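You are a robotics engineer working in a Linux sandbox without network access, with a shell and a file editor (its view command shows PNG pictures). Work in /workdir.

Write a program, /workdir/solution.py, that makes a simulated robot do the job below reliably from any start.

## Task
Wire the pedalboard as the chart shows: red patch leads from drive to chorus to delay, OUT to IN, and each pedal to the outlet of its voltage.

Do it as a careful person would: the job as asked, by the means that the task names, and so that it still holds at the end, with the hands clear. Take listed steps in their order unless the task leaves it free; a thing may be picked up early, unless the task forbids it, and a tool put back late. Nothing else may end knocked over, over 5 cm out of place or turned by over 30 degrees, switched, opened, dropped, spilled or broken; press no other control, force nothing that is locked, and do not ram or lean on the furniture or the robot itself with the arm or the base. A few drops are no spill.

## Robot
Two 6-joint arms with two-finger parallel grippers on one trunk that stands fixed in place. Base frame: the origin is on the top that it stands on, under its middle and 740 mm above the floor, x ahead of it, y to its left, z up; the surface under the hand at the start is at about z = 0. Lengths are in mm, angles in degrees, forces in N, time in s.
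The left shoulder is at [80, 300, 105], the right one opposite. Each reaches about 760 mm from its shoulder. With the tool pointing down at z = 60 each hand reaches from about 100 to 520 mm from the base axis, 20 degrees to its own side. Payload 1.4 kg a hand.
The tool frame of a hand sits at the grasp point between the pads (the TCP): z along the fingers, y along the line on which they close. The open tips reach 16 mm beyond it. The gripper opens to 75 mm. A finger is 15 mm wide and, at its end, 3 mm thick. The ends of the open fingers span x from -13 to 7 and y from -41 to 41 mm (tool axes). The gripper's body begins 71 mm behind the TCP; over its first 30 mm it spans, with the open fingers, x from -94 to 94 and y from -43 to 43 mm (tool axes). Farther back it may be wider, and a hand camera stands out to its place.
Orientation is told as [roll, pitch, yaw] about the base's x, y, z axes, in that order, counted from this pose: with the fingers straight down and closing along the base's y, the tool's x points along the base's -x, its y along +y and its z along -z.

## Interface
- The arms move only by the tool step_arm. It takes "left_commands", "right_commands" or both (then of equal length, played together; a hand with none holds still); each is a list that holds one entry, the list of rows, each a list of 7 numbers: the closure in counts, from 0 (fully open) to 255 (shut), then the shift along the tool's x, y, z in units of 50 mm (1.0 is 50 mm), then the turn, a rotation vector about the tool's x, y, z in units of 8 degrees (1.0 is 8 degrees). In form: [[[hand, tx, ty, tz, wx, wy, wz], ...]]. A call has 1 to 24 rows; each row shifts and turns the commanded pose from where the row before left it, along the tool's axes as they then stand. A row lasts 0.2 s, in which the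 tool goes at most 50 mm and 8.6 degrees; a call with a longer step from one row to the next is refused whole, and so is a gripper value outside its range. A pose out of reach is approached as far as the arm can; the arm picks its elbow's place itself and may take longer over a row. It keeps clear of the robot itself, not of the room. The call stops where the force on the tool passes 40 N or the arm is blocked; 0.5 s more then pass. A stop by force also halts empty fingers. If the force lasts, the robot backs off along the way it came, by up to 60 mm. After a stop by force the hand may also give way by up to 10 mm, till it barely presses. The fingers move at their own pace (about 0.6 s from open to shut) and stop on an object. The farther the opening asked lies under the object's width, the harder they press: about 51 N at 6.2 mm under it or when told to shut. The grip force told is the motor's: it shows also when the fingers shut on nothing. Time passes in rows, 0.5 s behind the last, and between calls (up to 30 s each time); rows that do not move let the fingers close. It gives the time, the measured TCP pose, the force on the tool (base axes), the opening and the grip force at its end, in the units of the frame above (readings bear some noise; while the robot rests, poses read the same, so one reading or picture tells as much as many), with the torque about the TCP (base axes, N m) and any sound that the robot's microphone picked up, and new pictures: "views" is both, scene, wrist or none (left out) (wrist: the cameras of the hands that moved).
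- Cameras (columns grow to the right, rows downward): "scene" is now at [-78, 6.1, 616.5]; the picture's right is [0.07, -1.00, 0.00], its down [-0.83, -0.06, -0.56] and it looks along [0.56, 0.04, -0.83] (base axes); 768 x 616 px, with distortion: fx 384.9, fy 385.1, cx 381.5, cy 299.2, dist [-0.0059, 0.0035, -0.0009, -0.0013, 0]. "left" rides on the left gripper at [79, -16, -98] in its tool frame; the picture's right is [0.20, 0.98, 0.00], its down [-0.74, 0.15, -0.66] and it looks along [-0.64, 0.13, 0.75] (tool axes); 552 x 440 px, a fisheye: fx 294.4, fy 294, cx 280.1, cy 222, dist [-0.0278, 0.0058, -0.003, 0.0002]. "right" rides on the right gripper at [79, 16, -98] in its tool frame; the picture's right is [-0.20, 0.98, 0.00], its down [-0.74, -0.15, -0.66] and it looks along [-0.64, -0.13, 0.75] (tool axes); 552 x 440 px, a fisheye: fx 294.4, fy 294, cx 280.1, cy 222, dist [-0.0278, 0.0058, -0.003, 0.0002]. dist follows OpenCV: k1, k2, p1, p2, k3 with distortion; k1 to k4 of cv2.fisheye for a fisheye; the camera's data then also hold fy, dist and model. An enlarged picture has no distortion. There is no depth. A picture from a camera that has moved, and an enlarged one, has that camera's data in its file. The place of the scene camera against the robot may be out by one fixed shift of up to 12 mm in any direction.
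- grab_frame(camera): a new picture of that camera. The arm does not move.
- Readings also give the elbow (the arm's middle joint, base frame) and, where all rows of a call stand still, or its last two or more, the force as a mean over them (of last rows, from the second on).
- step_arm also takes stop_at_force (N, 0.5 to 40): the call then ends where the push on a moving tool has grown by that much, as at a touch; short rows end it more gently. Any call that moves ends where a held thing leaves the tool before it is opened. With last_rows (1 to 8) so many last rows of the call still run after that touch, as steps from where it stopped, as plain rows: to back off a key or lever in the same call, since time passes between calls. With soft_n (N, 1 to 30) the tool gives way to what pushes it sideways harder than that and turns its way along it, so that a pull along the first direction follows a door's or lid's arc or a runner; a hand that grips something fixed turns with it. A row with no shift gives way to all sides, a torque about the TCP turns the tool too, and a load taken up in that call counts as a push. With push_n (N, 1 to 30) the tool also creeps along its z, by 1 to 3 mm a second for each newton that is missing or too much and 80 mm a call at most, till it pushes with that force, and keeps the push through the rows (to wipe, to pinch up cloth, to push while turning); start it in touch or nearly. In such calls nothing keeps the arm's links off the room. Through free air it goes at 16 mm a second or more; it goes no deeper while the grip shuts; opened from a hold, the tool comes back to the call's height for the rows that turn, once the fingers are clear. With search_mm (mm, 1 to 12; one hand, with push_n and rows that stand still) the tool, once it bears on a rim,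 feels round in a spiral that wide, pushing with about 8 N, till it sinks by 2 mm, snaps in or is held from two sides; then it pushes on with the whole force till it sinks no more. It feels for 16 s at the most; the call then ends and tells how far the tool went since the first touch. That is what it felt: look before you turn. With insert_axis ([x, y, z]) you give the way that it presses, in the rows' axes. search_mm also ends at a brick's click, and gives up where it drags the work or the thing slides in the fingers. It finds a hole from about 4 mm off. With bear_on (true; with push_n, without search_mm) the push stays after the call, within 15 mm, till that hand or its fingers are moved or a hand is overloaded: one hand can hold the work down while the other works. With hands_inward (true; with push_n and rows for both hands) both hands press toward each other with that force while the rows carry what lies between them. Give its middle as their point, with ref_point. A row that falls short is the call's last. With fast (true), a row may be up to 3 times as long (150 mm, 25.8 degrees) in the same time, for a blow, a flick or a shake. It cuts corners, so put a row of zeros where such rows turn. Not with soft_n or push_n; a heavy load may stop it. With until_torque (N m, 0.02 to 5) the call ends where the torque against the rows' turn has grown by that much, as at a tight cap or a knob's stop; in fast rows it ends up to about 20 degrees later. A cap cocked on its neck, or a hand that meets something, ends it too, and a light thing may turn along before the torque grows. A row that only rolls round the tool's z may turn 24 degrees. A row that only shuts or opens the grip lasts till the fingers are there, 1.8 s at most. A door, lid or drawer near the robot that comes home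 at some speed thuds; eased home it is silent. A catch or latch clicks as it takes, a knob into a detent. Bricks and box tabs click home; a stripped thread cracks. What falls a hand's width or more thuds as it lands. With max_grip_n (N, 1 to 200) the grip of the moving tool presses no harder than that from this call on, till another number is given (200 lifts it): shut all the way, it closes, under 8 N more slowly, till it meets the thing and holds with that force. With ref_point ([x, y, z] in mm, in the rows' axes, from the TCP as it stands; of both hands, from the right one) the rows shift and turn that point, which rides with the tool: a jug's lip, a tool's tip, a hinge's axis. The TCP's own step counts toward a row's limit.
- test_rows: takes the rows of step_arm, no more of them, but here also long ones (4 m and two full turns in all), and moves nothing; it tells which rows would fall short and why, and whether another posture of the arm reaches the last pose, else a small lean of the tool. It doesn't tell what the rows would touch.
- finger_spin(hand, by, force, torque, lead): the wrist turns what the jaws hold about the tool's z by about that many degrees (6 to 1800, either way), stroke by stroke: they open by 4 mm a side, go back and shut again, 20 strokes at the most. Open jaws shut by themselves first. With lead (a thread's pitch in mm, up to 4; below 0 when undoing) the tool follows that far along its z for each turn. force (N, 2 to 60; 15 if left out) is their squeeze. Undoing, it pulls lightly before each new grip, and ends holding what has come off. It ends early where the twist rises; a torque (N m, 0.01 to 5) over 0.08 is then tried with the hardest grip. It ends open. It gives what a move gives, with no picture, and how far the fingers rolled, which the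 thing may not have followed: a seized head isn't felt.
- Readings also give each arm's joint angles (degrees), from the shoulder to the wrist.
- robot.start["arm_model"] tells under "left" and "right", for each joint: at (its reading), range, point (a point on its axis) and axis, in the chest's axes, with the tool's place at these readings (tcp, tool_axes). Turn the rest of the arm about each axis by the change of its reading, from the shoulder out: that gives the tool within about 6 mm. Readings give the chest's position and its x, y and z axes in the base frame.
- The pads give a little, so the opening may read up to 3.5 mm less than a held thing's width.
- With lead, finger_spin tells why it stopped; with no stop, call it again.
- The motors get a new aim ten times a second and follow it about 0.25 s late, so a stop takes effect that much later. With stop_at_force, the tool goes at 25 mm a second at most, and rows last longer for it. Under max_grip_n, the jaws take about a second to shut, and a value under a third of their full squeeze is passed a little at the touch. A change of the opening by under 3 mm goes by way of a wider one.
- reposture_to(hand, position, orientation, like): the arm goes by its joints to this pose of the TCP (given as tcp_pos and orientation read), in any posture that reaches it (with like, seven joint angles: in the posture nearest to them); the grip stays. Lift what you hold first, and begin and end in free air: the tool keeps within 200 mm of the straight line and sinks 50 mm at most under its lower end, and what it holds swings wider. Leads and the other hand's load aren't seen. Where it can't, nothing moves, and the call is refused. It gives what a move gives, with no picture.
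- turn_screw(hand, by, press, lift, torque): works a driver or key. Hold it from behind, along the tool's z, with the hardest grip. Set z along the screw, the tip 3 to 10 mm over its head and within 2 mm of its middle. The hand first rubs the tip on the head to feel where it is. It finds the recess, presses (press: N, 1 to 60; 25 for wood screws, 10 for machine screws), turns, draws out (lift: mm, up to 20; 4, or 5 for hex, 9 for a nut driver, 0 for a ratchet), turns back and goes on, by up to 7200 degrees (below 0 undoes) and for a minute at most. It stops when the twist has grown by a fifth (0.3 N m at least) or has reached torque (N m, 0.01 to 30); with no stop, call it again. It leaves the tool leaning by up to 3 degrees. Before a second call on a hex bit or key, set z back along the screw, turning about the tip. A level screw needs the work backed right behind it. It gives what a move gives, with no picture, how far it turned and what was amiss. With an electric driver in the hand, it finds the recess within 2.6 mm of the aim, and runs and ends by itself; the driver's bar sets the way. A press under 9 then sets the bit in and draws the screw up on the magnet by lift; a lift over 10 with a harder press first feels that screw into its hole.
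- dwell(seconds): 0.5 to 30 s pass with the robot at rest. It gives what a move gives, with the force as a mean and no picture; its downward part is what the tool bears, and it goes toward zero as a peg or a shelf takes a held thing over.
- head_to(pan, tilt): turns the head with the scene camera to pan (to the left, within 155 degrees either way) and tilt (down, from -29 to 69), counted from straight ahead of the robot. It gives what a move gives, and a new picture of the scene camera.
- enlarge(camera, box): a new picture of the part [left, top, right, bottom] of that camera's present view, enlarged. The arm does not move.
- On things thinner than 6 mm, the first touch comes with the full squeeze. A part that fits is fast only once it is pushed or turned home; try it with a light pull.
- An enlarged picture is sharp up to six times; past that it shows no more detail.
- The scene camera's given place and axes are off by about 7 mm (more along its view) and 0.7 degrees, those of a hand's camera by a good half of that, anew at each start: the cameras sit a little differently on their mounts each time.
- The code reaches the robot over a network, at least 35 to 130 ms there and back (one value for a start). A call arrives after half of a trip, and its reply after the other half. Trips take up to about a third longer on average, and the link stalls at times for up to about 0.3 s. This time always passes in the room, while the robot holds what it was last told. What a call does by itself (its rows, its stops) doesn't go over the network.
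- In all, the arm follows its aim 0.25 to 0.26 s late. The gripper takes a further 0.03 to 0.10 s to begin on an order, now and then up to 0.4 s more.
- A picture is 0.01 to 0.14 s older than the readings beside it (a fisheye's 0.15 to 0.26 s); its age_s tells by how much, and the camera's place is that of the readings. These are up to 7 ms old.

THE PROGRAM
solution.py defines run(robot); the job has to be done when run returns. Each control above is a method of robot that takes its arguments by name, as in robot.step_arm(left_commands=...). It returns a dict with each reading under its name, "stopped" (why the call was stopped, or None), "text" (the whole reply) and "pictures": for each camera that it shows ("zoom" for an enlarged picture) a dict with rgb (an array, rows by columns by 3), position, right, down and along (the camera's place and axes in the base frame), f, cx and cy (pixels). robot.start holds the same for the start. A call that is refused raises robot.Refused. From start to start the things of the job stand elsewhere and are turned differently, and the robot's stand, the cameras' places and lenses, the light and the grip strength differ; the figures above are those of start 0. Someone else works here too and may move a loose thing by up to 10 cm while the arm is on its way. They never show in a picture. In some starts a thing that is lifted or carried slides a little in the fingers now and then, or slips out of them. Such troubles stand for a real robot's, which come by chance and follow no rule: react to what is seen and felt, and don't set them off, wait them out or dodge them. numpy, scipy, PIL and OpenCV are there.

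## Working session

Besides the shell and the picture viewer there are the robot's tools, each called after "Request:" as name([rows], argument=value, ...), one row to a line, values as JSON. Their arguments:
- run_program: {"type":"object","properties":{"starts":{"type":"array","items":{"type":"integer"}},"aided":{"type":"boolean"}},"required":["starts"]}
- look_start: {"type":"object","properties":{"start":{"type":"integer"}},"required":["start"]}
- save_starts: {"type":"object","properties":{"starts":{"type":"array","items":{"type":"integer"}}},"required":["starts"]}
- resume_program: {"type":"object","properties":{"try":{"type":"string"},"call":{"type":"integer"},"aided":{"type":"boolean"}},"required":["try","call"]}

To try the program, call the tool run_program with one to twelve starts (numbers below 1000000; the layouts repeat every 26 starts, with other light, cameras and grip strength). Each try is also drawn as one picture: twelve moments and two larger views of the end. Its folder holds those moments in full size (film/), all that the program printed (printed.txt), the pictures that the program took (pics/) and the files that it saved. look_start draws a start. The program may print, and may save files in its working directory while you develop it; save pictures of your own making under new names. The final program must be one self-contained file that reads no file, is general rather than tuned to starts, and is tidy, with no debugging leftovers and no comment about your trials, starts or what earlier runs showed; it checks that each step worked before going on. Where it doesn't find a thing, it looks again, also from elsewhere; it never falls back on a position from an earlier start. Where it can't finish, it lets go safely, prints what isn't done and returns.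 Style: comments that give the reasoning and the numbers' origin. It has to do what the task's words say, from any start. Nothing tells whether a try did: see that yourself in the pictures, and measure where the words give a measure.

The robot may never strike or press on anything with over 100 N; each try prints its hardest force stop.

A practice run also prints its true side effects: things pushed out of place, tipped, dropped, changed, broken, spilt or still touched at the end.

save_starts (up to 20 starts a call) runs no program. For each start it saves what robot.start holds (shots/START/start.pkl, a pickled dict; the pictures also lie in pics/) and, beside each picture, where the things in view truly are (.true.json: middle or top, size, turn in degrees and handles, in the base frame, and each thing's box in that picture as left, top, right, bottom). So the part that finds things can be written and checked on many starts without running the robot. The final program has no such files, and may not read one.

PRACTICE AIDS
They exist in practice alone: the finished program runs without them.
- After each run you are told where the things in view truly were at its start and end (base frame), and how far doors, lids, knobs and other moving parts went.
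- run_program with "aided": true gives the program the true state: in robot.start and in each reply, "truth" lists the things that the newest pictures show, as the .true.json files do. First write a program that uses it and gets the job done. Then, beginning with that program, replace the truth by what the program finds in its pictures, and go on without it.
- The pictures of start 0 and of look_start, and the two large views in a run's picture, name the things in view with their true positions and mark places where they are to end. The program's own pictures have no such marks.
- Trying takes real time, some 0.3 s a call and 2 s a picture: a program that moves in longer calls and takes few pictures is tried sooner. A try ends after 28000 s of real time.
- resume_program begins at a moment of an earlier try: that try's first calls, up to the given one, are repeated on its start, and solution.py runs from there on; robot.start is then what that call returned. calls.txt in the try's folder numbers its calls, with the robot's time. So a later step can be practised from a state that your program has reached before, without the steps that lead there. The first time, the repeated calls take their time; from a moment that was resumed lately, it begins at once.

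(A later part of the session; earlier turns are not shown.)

```bash
cd /workdir && cat src/50_table.py src/60_bench.py
```

```text
# ---------------------------------------------------------------------------------------------
# The table from above: where plugs lie, and which cable joins which
# ---------------------------------------------------------------------------------------------
TABLE = grid([-30, -60, 4.0], Y, X, 500, 310, 1.0)        # all that the arms reach, at a cable's top
LINK = 5.0                                        # mm between the points of a traced cable


def turn_between(a, b):
    return np.abs((a - b + 180) % 360 - 180)


def apart(points, others):
    """Each point's distance to the nearest of the others."""
    return np.linalg.norm(points[:, None] - others, axis=-1).min(1)


def disc(size):
    return cv2.getStructuringElement(cv2.MORPH_ELLIPSE, (size, size))


def cells(points):
    """Row and column of points in a map of TABLE."""
    at = np.rint(np.asarray(points)[..., :2] - TABLE[0, 0, :2]).astype(int)
    return at[..., 0].clip(0, TABLE.shape[0] - 1), at[..., 1].clip(0, TABLE.shape[1] - 1)


def way_of(yaw):
    a = np.radians(yaw)
    return np.stack([np.cos(a), np.sin(a)], -1)


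class Lying:
    """A plug seen on the table: the middle of its body, its heading, and how well it matched."""

    def __init__(self, kind, middle, yaw, score=1.0):
        self.kind, self.middle, self.yaw, self.score = kind, np.array(middle[:2], float), float(yaw), score

    def at(self, s):
        """The point of its axis that lies s mm behind the tip."""
        return self.middle + np.multiply.outer(self.kind.pin + self.kind.body / 2 - s, way_of(self.yaw))

    @property
    def pose(self):
        return plug_pose([*self.at(0.0), self.kind.radius], self.yaw)


# What a plug looks like from above, as tests that must all pass. Each names a map, a range behind
# the tip, some distances from the axis (mm), and whether the map is high (1) or low (0) there.
LOOKS = {
    BARREL: [("solid", (12, 34), (0, 3.8), 1), ("solid", (12, 16), (3.5,), 1), ("black", (12, 34), (9,), 0),
             ("black", (38, 56), (0,), 1), ("black", (40, 52), (6,), 0), ("black", (-1, 5), (5.5,), 0),
             ("near", (-10, -6), (0, 2), 0)],
    PATCH: [("red", (66, 84), (0, 1.5), 1), ("red", (66, 72), (2.7,), 1), ("red", (66, 80), (6.5,), 0),
            ("red", (34, 60), (0, 3), 0), ("hidden", (20, 60), (0,), 0), ("edge", (32, 62), (7,), 1),
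            ("edge", (2, 28), (3.1,), 1)]}


class Overhead:
    """Maps of the table's plane, put together from pictures; the earlier ones are the sharper."""

    def __init__(self, views):
        rgb = np.zeros(TABLE.shape, np.float32)
        for view in views[::-1]:
            part = view.sample(TABLE)
            rgb = np.where(np.isnan(part), rgb, part)
        self.rgb = rgb = rgb + 3
        # The bare table is what has the prevailing hue. All else is judged against its local colour.
        tint = np.log(cv2.blur(rgb, (3, 3)) / np.median(rgb[rgb[..., 0] > 3][::7], 0))
        bare = ((np.ptp(tint, axis=-1) < 0.3) & (np.abs(tint[..., 0]) < 0.6)).astype(np.float32)
        table = ((cv2.blur(rgb * bare[..., None], (61, 61)) + 0.01 * rgb[bare > 0][::7].mean(0))
                 / (cv2.blur(bare, (61, 61))[..., None] + 0.01))
        ratio, warmth = rgb / table, np.array([2, 0, -1], np.float32)      # grey highlights on black lack warmth too
        self.maps = {"black": np.clip((0.62 - (rgb @ warmth) / (table @ warmth)) / 0.2, 0, 1),
                     "red": np.clip((ratio[..., 0] / ratio[..., 1] - 1.45) / 0.5, 0, 1) * (ratio[..., 0] > 0.25),
                     "hidden": cv2.morphologyEx(1 - bare, cv2.MORPH_OPEN, disc(25))}    # board, robot, unseen
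        self.maps["solid"] = cv2.morphologyEx(self.maps["black"], cv2.MORPH_CLOSE, disc(3))   # without highlights
        self.maps["near"] = cv2.dilate(self.maps["black"], disc(5))
        shade = cv2.GaussianBlur(np.log(rgb.mean(-1)), (0, 0), 0.6)
        self.slope = np.dstack(np.gradient(shade))

    def match(self, kind, middles, yaws):
        """How well plugs with these middles and headings agree with the maps, from 0 to 1."""
        ahead, aside, marks = way_of(yaws)[:, None], way_of(yaws + 90)[:, None], []
        for name, (s0, s1), offsets, high in LOOKS[kind]:
            s, t = np.meshgrid(np.arange(s0, s1 + 1, 2.0), np.unique(np.r_[offsets, -np.array(offsets)]))
            at = cells(middles[:, None] + (kind.pin + kind.body / 2 - s.reshape(-1, 1)) * ahead
                       + t.reshape(-1, 1) * aside)
            if name == "edge":
                value = np.abs((self.slope[at] * aside).sum(-1))
                value = (value / (value + 0.04)).mean(1) / 0.75
            else:
                value = self.maps[name][at].mean(1)
            marks.append(value if high else 1 - value)
        return (np.mean(marks, 0) + np.min(marks, 0)) / 2

    def plugs(self, kind, least=0.65):
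        """All that looks like a plug of this kind, the best first."""
        free = self.maps["hidden"] == 0
        if kind is BARREL:                        # its body is thicker than a cable
            seeds = (cv2.erode(self.maps["solid"], disc(7)) > 0.5) & free
        else:                                     # its boot is red, 22 mm behind the body's middle
            seeds = (cv2.erode(self.maps["red"], disc(3)) > 0.5) & free
        seeds = TABLE[::2, ::2, :2][seeds[::2, ::2]]
        if not len(seeds):
            return []
        yaws = np.tile(np.arange(-180, 180, 8.0), len(seeds))
        middles = np.repeat(seeds, 45, 0) + (kind is PATCH) * 22 * way_of(yaws)
        scores = np.concatenate([self.match(kind, middles[k:k + 20000], yaws[k:k + 20000])
                                 for k in range(0, len(yaws), 20000)])
        rng, found = np.random.default_rng(0), []
        while scores.max() > least - 0.12 and len(found) < 14:
            best = np.r_[middles[scores.argmax()], yaws[scores.argmax()]]
            scores[np.linalg.norm(middles - best[:2], axis=1) < 9] = 0
            for spread in (1.0, 0.6, 0.4):
                tries = best + spread * rng.normal(0, [2, 2, 4], (300, 3))
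                fit = self.match(kind, tries[:, :2], tries[:, 2])
                best = tries[np.argsort(-fit)[:12]].mean(0)
            found.append(Lying(kind, best, best[2], fit.max()))
        plugs = []
        for plug in sorted(found, key=lambda p: -p.score):    # of two that share a body or boot, keep the better
            own = plug.at(np.linspace(kind.pin + 6, kind.length, 9))
            if plug.score > least and all(np.sort(apart(own, p.at(np.arange(0, kind.length + 20, 2.0))))[2] > 5.5
                                          for p in plugs):
                plugs.append(plug)
        return plugs

    def traces(self, kind, start, ends):
        """Follow the cable from one plug's boot by a beam search. For each of the other plugs: the
        cost of the best smooth line of a cable's length that ends there, and that line. Last comes
        the best line with no set end, as far as the cable shows."""
        cable = np.minimum(cv2.GaussianBlur(self.maps["red" if kind is PATCH else "black"], (0, 0), 1.0) / 0.85, 1)
        missing = np.where(self.maps["hidden"] > 0, 0.45 - 0.2 * cable, 1 - cable)
        bends = np.array([-24, -17, -11, -6, -2.5, 0, 2.5, 6, 11, 17, 24])
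        offsets = np.repeat(np.arange(-2, 3.0), 5)[:, None] * way_of(start.yaw + 90)
        at, yaw = start.at(kind.length) + offsets, start.yaw + 180 + np.tile(np.arange(-10, 11.0, 5), 5)
        bend, cost, history = np.zeros(25), np.zeros(25), [(at, np.zeros(25, int))]

        def line_to(index, steps):
            line = []
            for points, parents in history[steps::-1]:
                line.append(points[index])
                index = parents[index]
            return np.array(line[::-1])

        results = [(np.inf, None)] * len(ends)
        for n in range(1, int(1.15 * kind.cable / LINK)):
            parent, change = np.repeat(np.arange(len(at)), len(bends)), np.tile(bends, len(at))
            yaw = yaw[parent] + change
            stride = LINK * way_of(yaw)
            at = at[parent] + stride
            cost = (cost[parent] + (missing[cells(at)] + missing[cells(at - stride / 2)]) / 2
                    + (change / 40) ** 2 + ((change - bend[parent]) / 40) ** 2)
            order = np.argsort(cost)
            state = np.rint(np.c_[at / 2, yaw % 360 / 8][order]) @ [1e6, 1e3, 1]
            keep = order[np.sort(np.unique(state, return_index=True)[1])[:700]]
            at, yaw, bend, cost = at[keep], yaw[keep], change[keep], cost[keep]
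            history.append((at, parent[keep]))
            short = abs(n * LINK / kind.cable - 1)
            for k, end in enumerate(ends if short < 0.2 else []):
                total = (cost + (np.linalg.norm(at - end.at(kind.length), axis=1) / 4) ** 2
                         + (turn_between(yaw, end.yaw) / 25) ** 2 + (short / 0.06) ** 2)
                if total.min() < results[k][0]:
                    results[k] = total.min(), line_to(total.argmin(), n)
        line = line_to(0, int(0.95 * kind.cable / LINK))
        shown = np.cumsum(0.2 - missing[cells(line)])
        return results + [(np.inf, line[:shown.argmax() + 1])]


class End:
    """One plug of a lead: in a socket, or else where it was last seen lying."""

    def __init__(self, kind):
        self.kind, self.mate, self.socket, self.seen, self.cable = kind, None, None, None, None
        self.last, self.stirred = None, False     # where it last lay, and may it have moved since?
        self.home = False                         # is it known to sit all the way in its socket?
        self.tried = []                           # the moves made with it so far


def identify(overhead, ends, plugged):
    """Tell which of the plugs in sight is which end, by the cables that join them and by where
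    the ends were before. `plugged` maps the ends that are in sockets to how they show from above."""
    kind, free = ends[0].kind, [end for end in ends if end not in plugged]
    found = [p for p in overhead.plugs(kind)
             if all(np.linalg.norm(p.middle - q.middle) > 14 or turn_between(p.yaw, q.yaw) > 20
                    for q in plugged.values())][:len(free) + 2]
    anchors = [end.mate for end in free if end.mate in plugged]
    n, starts = len(found), found + [plugged[end] for end in anchors]
    traces = [overhead.traces(kind, start, starts) for start in starts]
    untraced = 14.0                               # clear traces cost 2 to 6; a hidden cable tells nothing
    joined = np.array([[t[0] for t in row[:-1]] for row in traces]).reshape(len(starts), len(starts))
    joined = np.pad(np.minimum(np.minimum(joined, joined.T), untraced), (0, 1), constant_values=untraced)
    for i, j in np.ndindex(n, n):                 # at a pinch, the two plugs of a lead lie close
        joined[i, j] += min(np.linalg.norm(found[i].middle - found[j].middle) / 30, 3.5)
    # Try every way to share out the plugs; -1 stands for an end that isn't in sight.
    ways = np.array([way for way in itertools.product(range(-1, n), repeat=len(free))
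                     if len(set(way) - {-1}) == len(way) - way.count(-1)])
    cost = np.zeros(len(ways))
    for k, end in enumerate(free):
        own = [25 * max(0.95 - p.score, 0) for p in found]
        for i, p in enumerate(found if end.last else []):
            moved = np.linalg.norm(p.middle - end.last.middle) + turn_between(p.yaw, end.last.yaw) / 4
            own[i] += min(moved / 5, 1.5 if end.stirred else 4) + moved / 70
        cost += np.array(own + [7.0])[ways[:, k]]
        if end.mate in plugged:
            cost += joined[ways[:, k], n + anchors.index(end.mate)]
        else:
            cost += joined[ways[:, k], ways[:, free.index(end.mate)]] / 2
    index = dict(zip(free, ways[cost.argmin()]))
    index.update({end: n + k for k, end in enumerate(anchors)})
    for end, i in index.items():
        j = index[end.mate]
        end.seen, end.cable = starts[i] if i >= 0 else None, None
        if i >= 0:
            end.last, end.stirred = end.seen, False
            options = [(untraced, traces[i][-1][1], 1)] + [(*traces[i][j], 1), (*traces[j][i], -1)] * int(j >= 0)
            _, line, way = min(options, key=lambda option: option[0])
            end.cable = line[::way]


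# ---------------------------------------------------------------------------------------------
# The bench: what is known of the scene, and how it is kept up to date
# ---------------------------------------------------------------------------------------------
def hand_points(opening):
    """Points on the outside of the fingers, the gripper's body, its camera and the wrist (tool axes)."""
    points = [(x, side * (opening / 2 + out), CORNER[2] - up)
              for up in (0, 7, 15, 25, 40, 60) for side in (-1, 1) for out in (0, 3 + 0.4 * up)
              for x in np.linspace(-1 - 0.75 * up, 6 + 0.3 * up, 4)]
    points += itertools.product((-94, -60, -25, 10), (-48, 0, 48), (-71, -130))
    points += itertools.product((71, 105), (-33, 0, 33), (-88, -122))
    return np.array(points, float)


class Bench:
    def __init__(self, robot):
        self.robot = robot
        self.left, self.right = self.arms = [Arm(robot, side) for side in ("left", "right")]
        self.ends = [End(kind) for kind in [PATCH] * 4 + [BARREL] * 6]
        for k, end in enumerate(self.ends):
            end.mate = self.ends[k ^ 1]
        self.scene = self.overhead = None
        self.labels = []

    @property
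    def filled(self):
        return {end.socket: end for end in self.ends if end.socket}

    @property
    def marks(self):
        return [mark for mark in HOLES if mark.socket not in self.filled] + self.labels

    def enlarge_table(self, wide):
        """Three-fold enlargements of the table: left and right in front of the board, and beside it."""
        return [enlarged(self.robot, "scene", wide, wide.pixels(np.array([x, y, 0.0])), np.array([256, 205]))
                for x, y in ((-130, 130), (-130, -280), (110, -370))]

    def find_frame(self):
        """Find the board for the first time, turning the head if it has to. Returns the pictures."""
        for pan, tilt in ((0, 56), (15, 52), (-15, 52), (0, 45)):
            wide = View(self.robot.head_to(pan=pan, tilt=tilt)["pictures"]["scene"])
            board = find_board(wide)
            if board is None:
                continue
            wide.pose = board.inv() @ wide.told
            coarse_register(wide, [12, 12, 12, 0.8, 0.8, 0.8])
            views = self.enlarge_table(wide)
            if len(register(views[:2], self.marks, [10, 10, 10, 0.5, 0.5, 0.5], (8, 3))) < 6:
                continue
            wide.pose = views[2].pose = views[0].pose
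            self.labels = print_marks(views[:2])
            base = wide.pose @ wide.told.inv()    # the robot stands on the same table, so it is level
            board = base.inv()
            for arm in self.arms:
                arm.base = Pose(turn(heading(board.R[:, 0]) * Z), board.p * [1, 1, 0]).inv()
            self.scene = wide
            return views
        raise Setback("the pedalboard isn't in sight")

    def follow_frame(self):
        """The head stands still, so what its pictures show to have changed is the board's slide
        over the table. The frame goes with the board. Returns the pictures, None if it is lost."""
        wide = View(self.robot.grab_frame(camera="scene")["pictures"]["scene"])
        wide.pose = before = self.scene.pose
        flat = [15, 15, 0.01, 0.001, 0.001, 3]
        for search in (False, True):
            if search:
                wide.pose = self.left.base.inv() @ before
                board = find_board(wide)
                if board is None:
                    return None
                wide.pose = board.inv() @ wide.pose
                coarse_register(wide, [20, 20, 0.01, 0.001, 0.001, 2])
            views = self.enlarge_table(wide)
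            if len(register(views[:2], self.marks, flat, (8, 3))) >= 8:
                wide.pose = views[2].pose = views[0].pose
                for arm in self.arms:
                    arm.base = wide.pose @ before.inv() @ arm.base
                self.scene = wide
                return views
        return None

    def look(self):
        """Take the arms out of the way, and find the board and all loose plugs."""
        for arm in self.arms:
            arm.park()
        views = (self.scene and self.follow_frame()) or self.find_frame()
        self.overhead = Overhead(views + [self.scene])
        for kind in (PATCH, BARREL):
            ends = [end for end in self.ends if end.kind is kind]
            if not all(end.socket for end in ends):
                identify(self.overhead, ends, {end: self.projected(end) for end in ends if end.socket})

    def projected(self, end):
        """Where a plug in a socket shows in the table's plane."""
        kind, eye = end.kind, self.scene.pose.p
        middle = SOCKETS[end.socket] + (kind.home - kind.length) * X
        boot = eye + (middle - eye) * (eye[2] - TABLE[0, 0, 2]) / (eye[2] - SOCKET_Z)
        return Lying(kind, boot + (kind.body / 2 + 10) * X, 0.0)

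    def depths(self):
        """How deep each plug sits in its socket, by six-fold enlargements; None where it is gone."""
        depths, no_hand = {}, Pose(p=-1000 * Z)
        for name, (y, *_) in BOXES.items():
            ends = [end for socket, end in self.filled.items() if socket[0] == name]
            if ends:
                view = enlarged(self.robot, "scene", self.scene, self.scene.pixels([-20, y, SOCKET_Z]), np.array([128, 103]))
                register([view], self.marks, [0.5, 0.5, 0.5, 0.05, 0.05, 0.05], (2.5,))
            for end in ends:
                home = Pose(p=SOCKETS[end.socket] + MOUTH + end.kind.home * X)
                plug, strength = fit_plug(view, end.kind, home, [5, 0.5, 0.5, 1, 1], no_hand, 0)
                print("   depth", end.socket, round(strength, 2), plug.minus(home))
                depths[end] = plug.p[0] if strength > 0.17 else None
        return depths

    def sight(self, arm, rough=False):
        """The tool's true pose by the marks that its camera sees; None if they aren't found.
        rough: the arm's model may still be centimetres off, so begin with the boxes' colours."""
        view = arm.view()
        believed = view.pose
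        if rough:
            coarse_register(view, [15, 15, 15, 3, 3, 3])
        found = register([view], self.marks, [5, 5, 5, 2, 2, 2] if rough else [3, 3, 3, 1, 1, 1])
        print("   sight", arm.side, len(found), view.pose.minus(believed))
        if len(found) < (8 if rough else 4) or all(mark.socket for _, mark, _ in found):
            return None                           # holes alone could be taken for their neighbours
        return view.pose @ arm.mount.inv()

    def calibrate(self, arm):
        """Look at the board from several postures, to learn the arm's errors. The fingers are
        what stays dark in all these pictures; their tips show where the camera truly sits."""
        out = 1 if arm is self.left else -1
        arm.opening, brightest, shift = 70, 0, None
        middle = BOXES["chorus" if arm is self.left else "delay"][0]
        for x, aside, z, yaw, pitch in ((-100, 30, 110, 0, 20), (-110, 120, 100, -25, 20), (-170, 70, 90, 10, 5),
                                        (-140, -20, 130, 15, 25), (-190, 110, 90, -10, 0), (-130, 60, 90, -15, 15)):
            try:
                arm.move(tool_pose([x, middle + aside * out, z], yaw * out, pitch), speed=48, rest=2)
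            except Setback:
                continue
            tool = self.sight(arm, rough=not arm.sights)
            if tool is not None:
                arm.learn(tool @ arm.mount)
            tips = arm.zoom(arm.pose([CORNER + 40 * Y, CORNER - 40 * Y]))
            tips.rgb = brightest = np.maximum(brightest, tips.rgb)
            tips.pose = arm.mount
            shift = fingertip_shift(tips, arm.gap)
            print("   tips", shift)
            if shift is not None and len(arm.sights) >= 3:
                break
        if shift is not None:
            arm.mount = arm.mount.shifted(-shift)
        arm.refit()
        print("   errors", arm.errors)

    def obstacles(self):
        """Boxes (low corner, high corner) that the hands must keep out of."""
        boxes = [((-13, -253, 0), (140, 253, DECK + 3)),          # the board
                 ((175, -220, 0), (400, 220, 320)),               # the chart behind it
                 ((-900, -900, 0), (900, -590, 900))]             # the wall on its right
        for name, (y, half, depth, top, _) in BOXES.items():
            boxes.append(((0, y - half, 0), (depth, y + half, top)))
            if name in PEDALS:                    # knobs and switch
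                boxes.append(((22, y - half, 0), (depth, y + half, top + 22)))
        for socket, end in self.filled.items():
            y, r = SOCKETS[socket][1], end.kind.radius
            boxes.append(((end.kind.home - end.kind.length, y - r, 0), (0, y + r, SOCKET_Z + r)))
            if end.kind is PATCH:                 # its stiff cable stands out before it sinks
                boxes.append(((-110, y - 3, 0), (0, y + 3, SOCKET_Z)))
        for x, y, half, top in ((60, 300, 55, 160), (60, -300, 55, 160), (0, 0, 55, 700)):   # the robot's feet
            centre = self.left.base([x, y, 0])
            boxes.append((centre - [half, half, 0], centre + [half, half, top]))
        return np.array(boxes, float)

    def room(self, tool, opening):
        """The least distance between the hand in this pose and an obstacle."""
        points, boxes = tool(hand_points(opening))[:, None], self.obstacles()
        return np.linalg.norm(np.maximum(np.maximum(boxes[:, 0] - points, points - boxes[:, 1]), 0), axis=-1).min()
```

```bash
cd /workdir && cat src/70_hand.py
```

```text
# ---------------------------------------------------------------------------------------------
# What a hand does with a plug or a cable
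# ---------------------------------------------------------------------------------------------
HOVER = 24.0                                      # fingertips over the table for a close look: 10 above a plug
CARRY = 85.0                                      # a carried plug's height: well above plugged cables and boxes
FLEX = 0.3                                        # mm that the readings run ahead for each newton of push
FINGER = 22.5                                     # a finger leaning 20 degrees meets a box this far ahead of CORNER
CABLE_OPENING = 18.0                              # 7 mm a side: the scene camera's and the arm's errors together


def fingers_at(point, yaw, pitch):
    """The tool's pose with its fingertips' corners at this point."""
    tool = tool_pose([0, 0, 0], yaw, pitch)
    return tool.shifted(point - tool(CORNER))


def grip_on(kind, s, pitch, reverse=False):
    """A lying plug's pose in tool axes, with the fingertips on the table s mm behind its tip."""
    return fingers_at(np.zeros(3), 180 * reverse, pitch).inv() @ plug_pose([s, 0, kind.radius], 0)


def opening_for(kind):
    return 2 * kind.radius + 10                   # 5 mm a side: twice the error after a close look


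def raised(pose, z):
    return Pose(pose.R, [*pose.p[:2], z])


def go(arm, *goals, **options):
    """A move through free air."""
    stopped = arm.move(*goals, **options)
    if stopped:
        raise Setback(f"the {arm.side} arm was stopped ({stopped})")
    miss = goals[-1].minus(arm.pose)
    if np.linalg.norm(miss[:3]) > 20 or np.linalg.norm(miss[3:]) > 8:
        arm.restart()
        raise Setback(f"the {arm.side} arm fell short")


def come_over(arm, tool, height):
    """Bring the empty hand to this height above a pose, from well above the knobs."""
    go(arm, raised(tool, 125), tool.shifted(height * Z), speed=45, rest=2)


def check_hold(arm, radius):
    """The pads give about 1.2 mm, so the opening reads that much under the width of what they hold."""
    if not max(0.8, 2 * radius - 3) < arm.gap < 2 * radius + 0.5:
        raise Setback(f"the {arm.side} hand holds {arm.gap:.1f} mm instead of {2 * radius:.1f}")


def close_look(arm, kind, guess, sigma):
    """The plug's pose in an enlarged picture of the hand camera."""
    view = arm.zoom(guess([0 * X, -kind.length * X]))
    plug, strength = fit_plug(view, kind, guess, sigma, arm.pose, arm.gap)
    print("   fit", round(strength, 2), guess.R.T @ (plug(-kind.back * X) - guess(-kind.back * X)), guess.R.T @ plug.minus(guess)[3:])
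    note("fit", view=view.pose, kind=kind.name, guess=guess, plug=plug, tool=arm.pose, gap=arm.gap, sigma=sigma)
    if strength < 0.3:
        raise Setback(f"the {kind.name} plug isn't where it should be")
    return plug


def let_go(arm):
    """Open just enough and rise straight up."""
    arm.grip(min(arm.gap + 9, OPEN) if arm.opening == 0 else arm.opening)
    tool = arm.pose
    arm.move(tool.shifted(20 * Z), raised(tool, max(tool.p[2] + 25, 120)), speed=30, rest=0)


def pick(arm, end, held):
    """Take a lying plug, so that it has the pose `held` in tool axes, and lift it."""
    kind = end.kind
    arm.opening = opening_for(kind)
    come_over(arm, end.seen.pose @ held.inv(), HOVER)
    plug = close_look(arm, kind, end.seen.pose, [5, 5, 2.5, 2, 6])
    middle = plug(-(kind.pin + kind.body / 2) * X)
    tool = Lying(kind, middle, heading(plug.R[:, 0])).pose.shifted((middle[2] - kind.radius) * Z) @ held.inv()
    # Aim 1 mm into the table: the soft joints then rest the fingertips on it with a few newtons.
    end.stirred = end.mate.stirred = True
    go(arm, tool.shifted(HOVER * Z), tool.shifted(-Z), speed=12, free=False)
    print("   down", arm.pose.minus(tool), arm.force)
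    arm.grip(0)
    check_hold(arm, kind.radius)
    go(arm, tool.shifted(25 * Z), tool.shifted(CARRY * Z), speed=25, rest=0)
    print("   gap", arm.gap)
    check_hold(arm, kind.radius)


def lay(arm, end, held, spot, via=()):
    """Put the held plug down at a spot, without a drop."""
    tool = spot.pose @ held.inv()
    go(arm, *[plug @ held.inv() for plug in via], tool.shifted(0.7 * CARRY * Z), speed=30, rest=0)
    check_hold(arm, end.kind.radius)
    arm.move(tool.shifted(10 * Z), tool, speed=15, free=False)
    end.last = spot
    let_go(arm)


def tow(arm, end, tool, goal):
    """Pinch a lead's cable and draw it low over the table, so that the plug follows from under
    whatever lies on it. 15 mm clears other cables and plugs."""
    arm.opening = CABLE_OPENING
    come_over(arm, tool, HOVER)
    end.stirred = end.mate.stirred = True
    go(arm, tool.shifted(-1.5 * Z), speed=12, free=False)
    arm.grip(0)
    print("   cable", arm.gap, arm.pose.minus(tool), arm.force)
    check_hold(arm, end.kind.cable_radius)
    go(arm, tool.shifted(15 * Z), goal.shifted(15 * Z), goal.shifted(3 * Z), speed=16, free=False)
    print("   towed", arm.gap, arm.pose.minus(goal), arm.force)
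    let_go(arm)


class Plugging:
    """A plug in the hand on its way into a socket, steered by the hand camera."""

    def __init__(self, bench, arm, end, socket, held):
        self.bench, self.arm, self.end, self.socket, self.held = bench, arm, end, socket, held
        self.kind, self.mouth = end.kind, Pose(p=SOCKETS[socket] + MOUTH)
        self.error = np.zeros(6)                  # the plug's true pose against the arm's model of it

    def tool_at(self, depth, aside=np.zeros(3)):
        return self.mouth.shifted(depth * X + aside).nudged(-self.error) @ self.held.inv()

    def felt(self):
        """The tip's place against the socket's mouth, by the readings."""
        return (self.arm.pose @ self.held).p + self.error[:3] - self.mouth.p

    def seen(self, learn=False):
        """The same by the camera, which also brings the error up to date."""
        arm, tool = self.arm, self.bench.sight(self.arm)
        if tool is None:
            raise Setback("the hand camera doesn't find the board where it was")
        if learn and np.linalg.norm(tool.p - arm.pose.p) < 8:
            arm.learn(tool @ arm.mount)
        self.error = (tool @ self.held).minus(arm.pose @ self.held)
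        print("   tip", (tool @ self.held).minus(self.mouth), arm.force, arm.gap)
        return self.felt()

    def pushing(self, depth, force, speed):
        return self.arm.rows_through(self.tool_at(depth + FLEX * force), speed=speed, push=(force * X, self.held.p))

    def look_at_grip(self):
        """See how the plug really sits in the fingers."""
        arm = self.arm
        check_hold(arm, self.kind.radius)
        self.held = arm.pose.inv() @ close_look(arm, self.kind, arm.pose @ self.held, [3.5, 0.8, 2, 4, 1.5])
        if -self.held.inv()(CORNER)[0] < self.kind.home + FINGER:
            raise Setback("the grip is too near the tip for the plug to go home")

    def approach(self, via):
        """Come down before the socket, once the board is seen to be still in its place."""
        go(self.arm, *[plug @ self.held.inv() for plug in via], self.tool_at(-25, (CARRY - SOCKET_Z) * Z), rest=2)
        self.seen()
        go(self.arm, self.tool_at(-18), rest=2)

    def enter(self):
        """Set the tip in. With 2 N behind it, its chamfer finds the hole from 2.5 mm off."""
        arm = self.arm
        for _ in range(3):
            self.look_at_grip()
            self.seen(learn=True)
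            aside = np.zeros(3)
            for _ in range(3):
                go(arm, self.tool_at(-13, aside), self.tool_at(-4, aside), speed=6)
                miss = self.felt() * [0, 1, 1]
                print("   before", self.felt())
                if np.linalg.norm(miss) < 2.0:
                    break
                aside -= 0.8 * miss               # the same approach ends the same way, so aim off
            arm.play(self.pushing(3.5, 2, 3) + arm.still(2))
            print("   entered", self.felt())
            if self.felt()[0] > 3:
                return
            go(arm, self.tool_at(-18), speed=8, rest=2, free=False)
        raise Setback(f"the {self.kind.name} plug doesn't enter its socket")

    def press(self):
        """Push till the plug snaps home. The aim sweeps ahead at a steady force, which keeps the
        wrist from bending and jamming the pin. Over 16 N the board would slide."""
        arm, kind, depth = self.arm, self.kind, self.felt()[0]
        self.end.socket, self.end.seen, self.end.home = self.socket, None, False
        for force in kind.forces:
            stopped = arm.play(self.pushing(depth - 1, force, 4) + self.pushing(kind.home + 1, force, 2.2) + arm.still(1))
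            heard = arm.heard
            print("   pushed", force, self.felt(), arm.force, arm.heard, stopped)
            arm.play(self.pushing(min(self.felt()[0] - FLEX * force, kind.home), 0, 4) + arm.still(1))
            if "snap" in heard + arm.heard:
                self.end.home = True
                break
            depth = self.seen()[0]
            if depth > kind.home - 0.7:
                self.end.home = True
                break
            if depth < 2:
                self.end.socket = None
                go(arm, self.tool_at(-18), speed=8, free=False)
                raise Setback(f"the {kind.name} plug stands on the rim")
        let_go(arm)

    def take_again(self, depth):
        """Take hold of a plug that sits part of the way in its socket."""
        arm = self.arm
        arm.opening = opening_for(self.kind)
        come_over(arm, self.tool_at(depth), HOVER)
        self.seen()
        plug = close_look(arm, self.kind, self.tool_at(depth) @ self.held, [4, 1, 1, 2, 2])
        tool = plug @ self.held.inv()
        go(arm, tool.shifted(HOVER * Z), tool, speed=12)
        arm.grip(0)
        check_hold(arm, self.kind.radius)
```

```bash
cd /workdir && cat src/80_plan.py src/90_job.py
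```

```text
# ---------------------------------------------------------------------------------------------
# Weighing moves. Costs are in rough units of risk: 0 is a clean move, 4 is as bad as a move more.
# ---------------------------------------------------------------------------------------------
NEVER = 1000.0
TABLE_X, TABLE_Y = TABLE[..., 0], TABLE[..., 1]


def strain(arm, *tools):
    """What the poses cost an arm: nothing well within its joints' ranges, NEVER beyond them."""
    q, worst = None, 0.0
    for tool in tools:
        q = arm.joints_for(tool, q)
        if q is None or arm.chain.slack(q) < 4:
            return NEVER
        worst = max(worst, 1 - arm.chain.slack(q) / 15)
    return 2 * worst


def socket_strain(arm, kind, socket, held):
    tool = Pose(p=SOCKETS[socket]) @ held.inv()
    return strain(arm, tool.shifted(kind.home * X), tool.shifted([-27, 0, CARRY - SOCKET_Z]))


def paint(image, points, width, value):
    cv2.polylines(image, [np.stack(cells(points)[::-1], -1)], False, value, int(width))


def distances(taken):
    """From each cell to the nearest taken one; below zero within them."""
    inside, outside = (cv2.distanceTransform(m.astype(np.uint8), cv2.DIST_L2, 3) for m in (taken, ~taken))
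    return outside - inside


class Move:
    """Something an arm could do with a loose end: "plug" it in, "carry" it to a spot, or "tow" it."""

    def __init__(self, cost, what, end, arm, **details):
        self.what, self.end, self.arm = what, end, arm
        self.cost = cost + end.tried.count(what) + 2 * end.tried.count((what, arm))    # don't repeat what didn't help
        self.__dict__.update(details)


class Ground:
    """The table as it matters to one loose end: what else lies there, and what can be done with it.

    socket: where it is to go next, if anywhere. reserved: a map of where it must not lie."""

    def __init__(self, bench, end, socket=None, reserved=False):
        self.bench, self.end, self.kind, self.socket = bench, end, end.kind, socket
        self.takers = [arm for arm in bench.arms if socket is None or any(
            socket_strain(arm, end.kind, socket, grip_on(end.kind, end.kind.grips[0], pitch)) < NEVER for pitch in (20, 30))]
        maps = bench.overhead.maps
        self.things = np.maximum(maps["black"], maps["red"])
        for other in bench.ends:
            if other.socket:                      # the map shows raised cables out of their place
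                paint(self.things, SOCKETS[other.socket] - [0 * X, 1.7 * other.kind.length * X], 5, 1)
            elif other.seen:
                paint(self.things, other.seen.at(np.array([4, other.kind.back - 4])), 2 * other.kind.radius, 1)
        self.all = distances(self.things > 0.5)
        self.rub_out(end, 130)
        self.beside = distances(self.things > 0.5)
        # Besides, a plug is hard to take within 45 mm of the board or where it can't be seen.
        self.barred = (maps["hidden"] > 0) | reserved | ((TABLE_X > -30) & (np.abs(TABLE_Y) < 268))
        self.barred |= (TABLE_X < -320) | (TABLE_Y < -520)

    def rub_out(self, end, length):
        """Take a plug and some length of its cable off the map."""
        if end.seen and not end.socket:
            paint(self.things, end.seen.at(np.array([0, end.kind.length])), 2 * end.kind.radius + 6, 0)
            paint(self.things, end.cable[:int(length / LINK)], 2 * end.kind.cable_radius + 6, 0)

    def awkward(self, free, middles, yaws):
        """How hard plugs lying so would be to take for the socket, given a map of free distances."""
        s = np.linspace(-0.5, 0.5, 5)[:, None, None] * self.kind.length
        cost = np.maximum(0, 28 - free[cells(middles + s * way_of(yaws))].min(0)) / 4
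        for arms, lack in ((self.takers, 3), (self.bench.arms, 10)):
            cost += lack * ~np.any([arm.may_take(middles, yaws, 15) for arm in arms], 0)
        return cost

    def crowding(self, s, reverse):
        """What it costs that other things lie where the fingers come down, or across the plug."""
        plug, r = self.end.seen, self.kind.radius
        along, aside = np.meshgrid(s + (1 if reverse else -1) * np.arange(-3, 17.0), np.arange(r + 3.5, r + 11))
        under = max(self.things[cells(plug.at(along) + side * aside[..., None] * way_of(plug.yaw + 90))].mean()
                    for side in (-1, 1))
        return 25 * under + max(0, r + 7 - self.beside[cells(plug.at(np.arange(4, self.kind.length + 10)))].min())

    def grips(self):
        """The ways to take the plug: cost, arm, its pose in tool axes, and whether it can go into
        a socket when held so."""
        kind, plug = self.kind, self.end.seen
        for reverse, pitch in itertools.product((False, True), (20, 30, 8)):
            options = []
            for s in kind.grips:
                s -= 14 * reverse                 # the pads reach about that far ahead of their corners
                held = grip_on(kind, s, pitch, reverse)
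                room = self.bench.room(plug.pose @ held.inv(), opening_for(kind))
                options.append((NEVER if room < 1.5 else
                                self.crowding(s, reverse) + max(0, 6 - room) / 2 + 0.2 * len(options), held))
            cost, held = min(options, key=lambda option: option[0])
            tool = plug.pose @ held.inv()
            for arm in self.bench.arms if cost < NEVER else []:
                total = cost + abs(pitch - 20) / 12 + strain(arm, tool, raised(tool, 125)) + 15 * max(0, 0.88 - plug.score)
                if total < NEVER:
                    yield total, arm, held, pitch >= 20 and not reverse

    def reach_of_cable(self, points, length):
        """The cost of drawing a point of the lead to these places, with that much cable to its mate."""
        mate = self.end.mate
        if not mate.socket:
            return 0.0
        span = np.linalg.norm(points - SOCKETS[mate.socket][:2] - (self.kind.home - self.kind.length) * X[:2], axis=-1)
        return 50 * np.maximum(0, (span + 20) / length - 0.8)

    def carry(self, cost, arm, held, reverse):
        """The best spot to lay the plug with this grip."""
        kind, plug = self.kind, self.end.seen
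        spots = np.array(list(itertools.product(range(-70, -300, -15), range(-440, 300, 15), range(-100, 101, 20))), float)
        middles, yaws = spots[:, :2], spots[:, 2]
        swing = (plug.yaw - yaws + 180) % 360 - 180
        free = distances((self.things > 0.5) | self.barred)
        total = (np.maximum(self.awkward(free, middles, yaws),        # let go, the cable turns it part of the way back
                            self.awkward(free, middles, yaws + np.clip(0.4 * swing, -40, 40)))
                 + np.linalg.norm(middles - plug.middle, axis=1) / 150 + np.abs(swing) / 70
                 + self.reach_of_cable(middles - (kind.body / 2 + 10) * way_of(yaws), kind.cable)
                 + NEVER * ~arm.may_take(middles, yaws + 180 * reverse, 5))
        for k in np.argsort(total)[:40]:
            spot = Lying(kind, middles[k], yaws[k])
            tool = spot.pose @ held.inv()
            extra = strain(arm, tool, raised(tool, 125))
            if extra < NEVER and self.bench.room(tool, opening_for(kind)) > 12:
                yield Move(cost + 3 + total[k] + extra, "carry", self.end, arm, held=held, spot=spot)
                return

    def tows(self, with_mate=False):
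        """The best way to tow the plug by its cable. Like a trailer, the piece from the pinch to
        the plug swings into line with the pull: tan(a / 2) shrinks by e for each of its lengths."""
        end, kind, line = self.end, self.kind, self.end.cable
        self.rub_out(end, kind.cable)
        if with_mate:
            self.rub_out(end.mate, 0)
        free = distances((self.things > 0.5) | self.barred)
        ways, lengths = (a.ravel() for a in np.meshgrid(np.arange(0, 360, 15.0), np.arange(30, 240, 25.0)))
        pulls, options = lengths[:, None] * way_of(ways), []

        def trail(plug, pinch, arc):
            rod = pinch - plug.middle
            askew = (heading(rod) - ways + 180) % 360 - 180
            swing = np.degrees(2 * np.arctan(np.tan(np.radians(askew / 2)) * np.exp(-lengths / np.linalg.norm(rod)))) - askew
            taut = (np.abs(askew) < 80) & (np.linalg.norm(rod) > 0.8 * (arc + kind.body / 2 + 10))
            middles = np.where(taut[:, None], pinch + pulls - np.linalg.norm(rod) * way_of(heading(rod) + swing), plug.middle)
            return taut, middles, plug.yaw + swing * taut, swing

        for i in range(4, len(line) - 3, 2):
            pinch, yaw, rest = line[i], heading(line[i - 2] - line[i + 2]), kind.cable - i * LINK
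            fingers = pinch + np.array([-11, 11])[:, None] * way_of(yaw + 90)
            if self.all[cells(fingers)].min() < 6 or self.all[cells(pinch)] > 1 or (end.mate.socket and rest < 110):
                continue                          # no room, no cable in sight, or it hangs in the air
            taut, middles, yaws, swing = trail(end.seen, pinch, i * LINK)
            cost = (self.awkward(free, middles, yaws) + lengths / 150 + i * LINK / 300 + NEVER * ~taut
                    + self.reach_of_cable(pinch + pulls, rest))
            if with_mate:
                cost += self.awkward(free, *trail(end.mate.seen, pinch, rest)[1:3])
            for arm, about in itertools.product(self.bench.arms, (0, 180)):
                if arm.may_take(pinch, yaw + about, 8):
                    total = cost + NEVER * ~arm.may_take(pinch + pulls, yaw + about + swing, 8)
                    options += [(total[k], arm, pinch, yaw + about, pulls[k], swing[k], middles[k], yaws[k])
                                for k in np.argsort(total)[:12] if total[k] < NEVER]
        for cost, arm, pinch, yaw, pull, swing, *spot in sorted(options, key=lambda option: option[0])[:150]:
            tools = [fingers_at([*(pinch + t * pull), 0], yaw + t * swing, 5) for t in np.linspace(0, 1, 5)]
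            if min(self.bench.room(tool, CABLE_OPENING) for tool in tools) > 6:
                extra = strain(arm, raised(tools[0], 125), tools[0], tools[-1], raised(tools[-1], 125))
                if extra < NEVER:
                    yield Move(3.5 + cost + extra, "tow", end, arm, tool=tools[0], goal=tools[-1], spot=Lying(kind, *spot))
                    return

    def moves(self):
        """All that is worth weighing for this end."""
        moves, grips = [], sorted(self.grips(), key=lambda grip: grip[0])
        for cost, arm, held, forward in grips:
            if forward and self.socket:
                cost += socket_strain(arm, self.kind, self.socket, held)
                if cost < NEVER:
                    moves.append(Move(cost, "plug", self.end, arm, held=held, socket=self.socket))
        if not moves or min(move.cost for move in moves) > 3:
            best = {}
            for cost, arm, held, _ in grips:
                best.setdefault((arm, held.R[0, 0] > 0), (cost, arm, held))
            for (_, reverse), grip in best.items():
                moves += self.carry(*grip, reverse)
            moves += self.tows()
        return moves


# ---------------------------------------------------------------------------------------------
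# The job
# ---------------------------------------------------------------------------------------------
# The chart: patch leads from OUT to IN; the supply's outlets are 12 V, 18 V and 9 V from the left,
# and drive, chorus and delay take 9 V, 12 V and 18 V. The longest run of power comes first, so
# that no other fixed cable can take up its slack.
CHART = [(PATCH, ("drive", OUT), ("chorus", IN)), (PATCH, ("chorus", OUT), ("delay", IN)),
         (BARREL, ("supply", 2), ("drive", POWER)), (BARREL, ("supply", 0), ("chorus", POWER)),
         (BARREL, ("supply", 1), ("delay", POWER))]
PATCH_ZONE = TABLE_Y > -60                        # where the red leads are handled, and end as loops
FIRST_LOOP = (TABLE_Y > 75) | ((TABLE_X > -135) & (TABLE_Y > -30))     # the same for the first of them


def lies_in(zone, end):
    return end.seen is not None and zone[cells(end.seen.at(np.array([0, end.kind.length])))].any()


def cheapest(moves):
    return min(moves, key=lambda move: move.cost, default=None)


def make_room(bench, loose):
    """A move that gets plugs out of where a red loop is going to cover them, if one is needed."""
    reds = [end for end in loose if end.kind is PATCH]
    for end in sorted((end for end in loose if reds and end.kind is BARREL and lies_in(PATCH_ZONE, end)),
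                      key=lambda end: end.seen.middle[1]):
        if end.tried.count("tow") + end.mate.tried.count("tow") < 3:
            move = cheapest(Ground(bench, end, None, PATCH_ZONE).tows(lies_in(PATCH_ZONE, end.mate)))
            if move:
                return move
    if len(reds) == 4 and all(end.seen for end in reds):
        second = min(reds, key=lambda end: (end.seen.middle + end.mate.seen.middle) @ [1, 1])
        lead = [end for end in (second, second.mate) if lies_in(FIRST_LOOP, end)]
        if len(second.tried + second.mate.tried) < 6:
            return cheapest(move for end in lead for move in Ground(bench, end, None, FIRST_LOOP).moves())
    return None


def wraps(end, socket, loose):
    """How many loose leads this one might get wound round: those that cross its cable, and
    that its plug has to pass over on the way to the socket."""
    way = np.linspace(end.seen.middle, SOCKETS[socket][:2] - 40 * X[:2], 40)
    return sum(apart(other.cable, end.cable).min() < 5 and apart(other.cable, way).min() < 15 for other in loose
               if other not in (end, end.mate) and other.seen and other.kind is end.kind) / 2


def first_ends(bench, kind, socket, other_socket, loose):
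    """The ends with which to begin a connection, each with what speaks against it."""
    for end in loose:
        if end.kind is kind and end.seen and not end.mate.socket:
            mate = end.mate.seen or end.seen
            if kind is PATCH:                     # the left plug of a U goes to the left socket, so that
                crossed = (mate.middle - end.seen.middle) @ way_of(end.seen.yaw + 90) > 0      # its mate stays free
                yield end, 12 * crossed + 12 * (not lies_in(FIRST_LOOP, end) and not bench.filled) - end.seen.middle[0] / 100
            else:
                yield end, (np.linalg.norm(mate.middle - SOCKETS[other_socket][:2]) / 150 + 3 * wraps(end, socket, loose)
                            + np.linalg.norm(end.seen.middle - SOCKETS[socket][:2]) / 300 + 4 * (end.mate.seen is None))


def next_move(bench):
    """The best move towards the chart's first open connection; None if there is none to be seen."""
    loose = [end for end in bench.ends if not end.socket]
    kind, *sockets = next(link for link in CHART if any(socket not in bench.filled for socket in link[1:]))
    begun = [bench.filled[socket] for socket in sockets if socket in bench.filled]
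    if begun:
        socket = next(socket for socket in sockets if socket not in bench.filled)
        choices = [(begun[0].mate, 0.0)] if begun[0].mate.seen else []
    else:
        move = make_room(bench, loose)
        if move:
            return move
        socket, choices = sockets[0], sorted(first_ends(bench, kind, *sockets, loose), key=lambda choice: choice[1])
    moves = []
    for end, against in choices:
        if not moves or against < cheapest(moves).cost:
            for move in Ground(bench, end, socket).moves():
                move.cost += against
                moves.append(move)
    return cheapest(moves)


def way_to(end, goal):
    """Plug poses to pass on the way from the table to a point. A plug from beside the board goes
    round the corner rather than drag its cable over the boxes."""
    x, y = end.seen.middle
    return [plug_pose([-50, y, CARRY], end.seen.yaw)] if x > -20 else []


def perform(bench, move):
    end, arm = move.end, move.arm
    end.tried += [move.what, (move.what, arm)]
    print("STEP", move.what, bench.ends.index(end), end.seen.middle, round(end.seen.yaw), arm.side, "cost", round(move.cost, 1),
          move.socket if move.what == "plug" else (move.spot.middle.round().tolist(), round(move.spot.yaw)),
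          (move.tool(CORNER)[:2].round().tolist(), move.goal(CORNER)[:2].round().tolist()) if move.what == "tow" else
          ("pitch", round(np.degrees(np.arcsin(move.held.R[2, 0]))), "rev" * bool(move.held.R[0, 0] > 0)))
    if move.what == "tow":
        tow(arm, end, move.tool, move.goal)
        end.last = move.spot
        return
    origin = end.seen
    pick(arm, end, move.held)
    try:
        if move.what == "carry":
            lay(arm, end, move.held, move.spot, way_to(end, None))
            return
        via = way_to(end, None)
        if end.kind is PATCH and not end.mate.socket:             # drag the mate out to the free side
            via.append(Pose(p=SOCKETS[move.socket] + [-50, -95, 40]))
        plugging = Plugging(bench, arm, end, move.socket, move.held)
        plugging.approach(via)
        plugging.enter()
        plugging.press()
    except Setback:
        if arm.opening == 0 and arm.gap > 3 and not end.socket:   # put it back where it came from
            back = (arm.pose @ move.held).shifted(-20 * X)
            lay(arm, end, move.held, origin, [back, raised(back, CARRY)])
        raise


def hands_off(bench):
    """After a setback: lower what a hand still holds, let go and rise."""
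    for arm in bench.arms:
        if not arm.parked:
            tip = arm.pose(CORNER)
            try:
                if arm.opening == 0 and arm.gap > 0.8 and tip[2] > 20 and tip[0] < -45:
                    arm.move(arm.pose.shifted((5 - tip[2]) * Z), speed=20, free=False)
                let_go(arm)
            except Setback as setback:
                print("SETBACK2", setback)


def reseat(bench):
    """Check all plugged ends, and push home the first that isn't. Returns whether all were home."""
    for end, depth in bench.depths().items():
        if depth is None:
            end.socket = None
            return False
        if depth < end.kind.home - (3.0 if end.home else 1.5):
            held = grip_on(end.kind, end.kind.grips[0], 20)
            arm = min(bench.arms, key=lambda arm: socket_strain(arm, end.kind, end.socket, held))
            print("STEP reseat", end.socket, depth)
            plugging = Plugging(bench, arm, end, end.socket, held)
            plugging.take_again(depth)
            plugging.press()
            return False
    return True


def run(robot):
    bench = Bench(robot)
    bench.look()
    for arm in bench.arms:
        bench.calibrate(arm)
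        arm.park()
    for _ in range(STEPS):
        note("look", bench=bench)
        try:
            if all(end.socket for end in bench.ends) or not all(end.home for end in bench.filled.values()):
                if reseat(bench):
                    for end in bench.filled.values():
                        end.home = True
                    if len(bench.filled) == len(bench.ends):
                        print("DONE")
                        break
            else:
                move = next_move(bench)
                if move is None:
                    print("STUCK")
                    break
                perform(bench, move)
        except Setback as setback:
            print("SETBACK", setback)
            hands_off(bench)
        bench.look()
    note("look", bench=bench)
```

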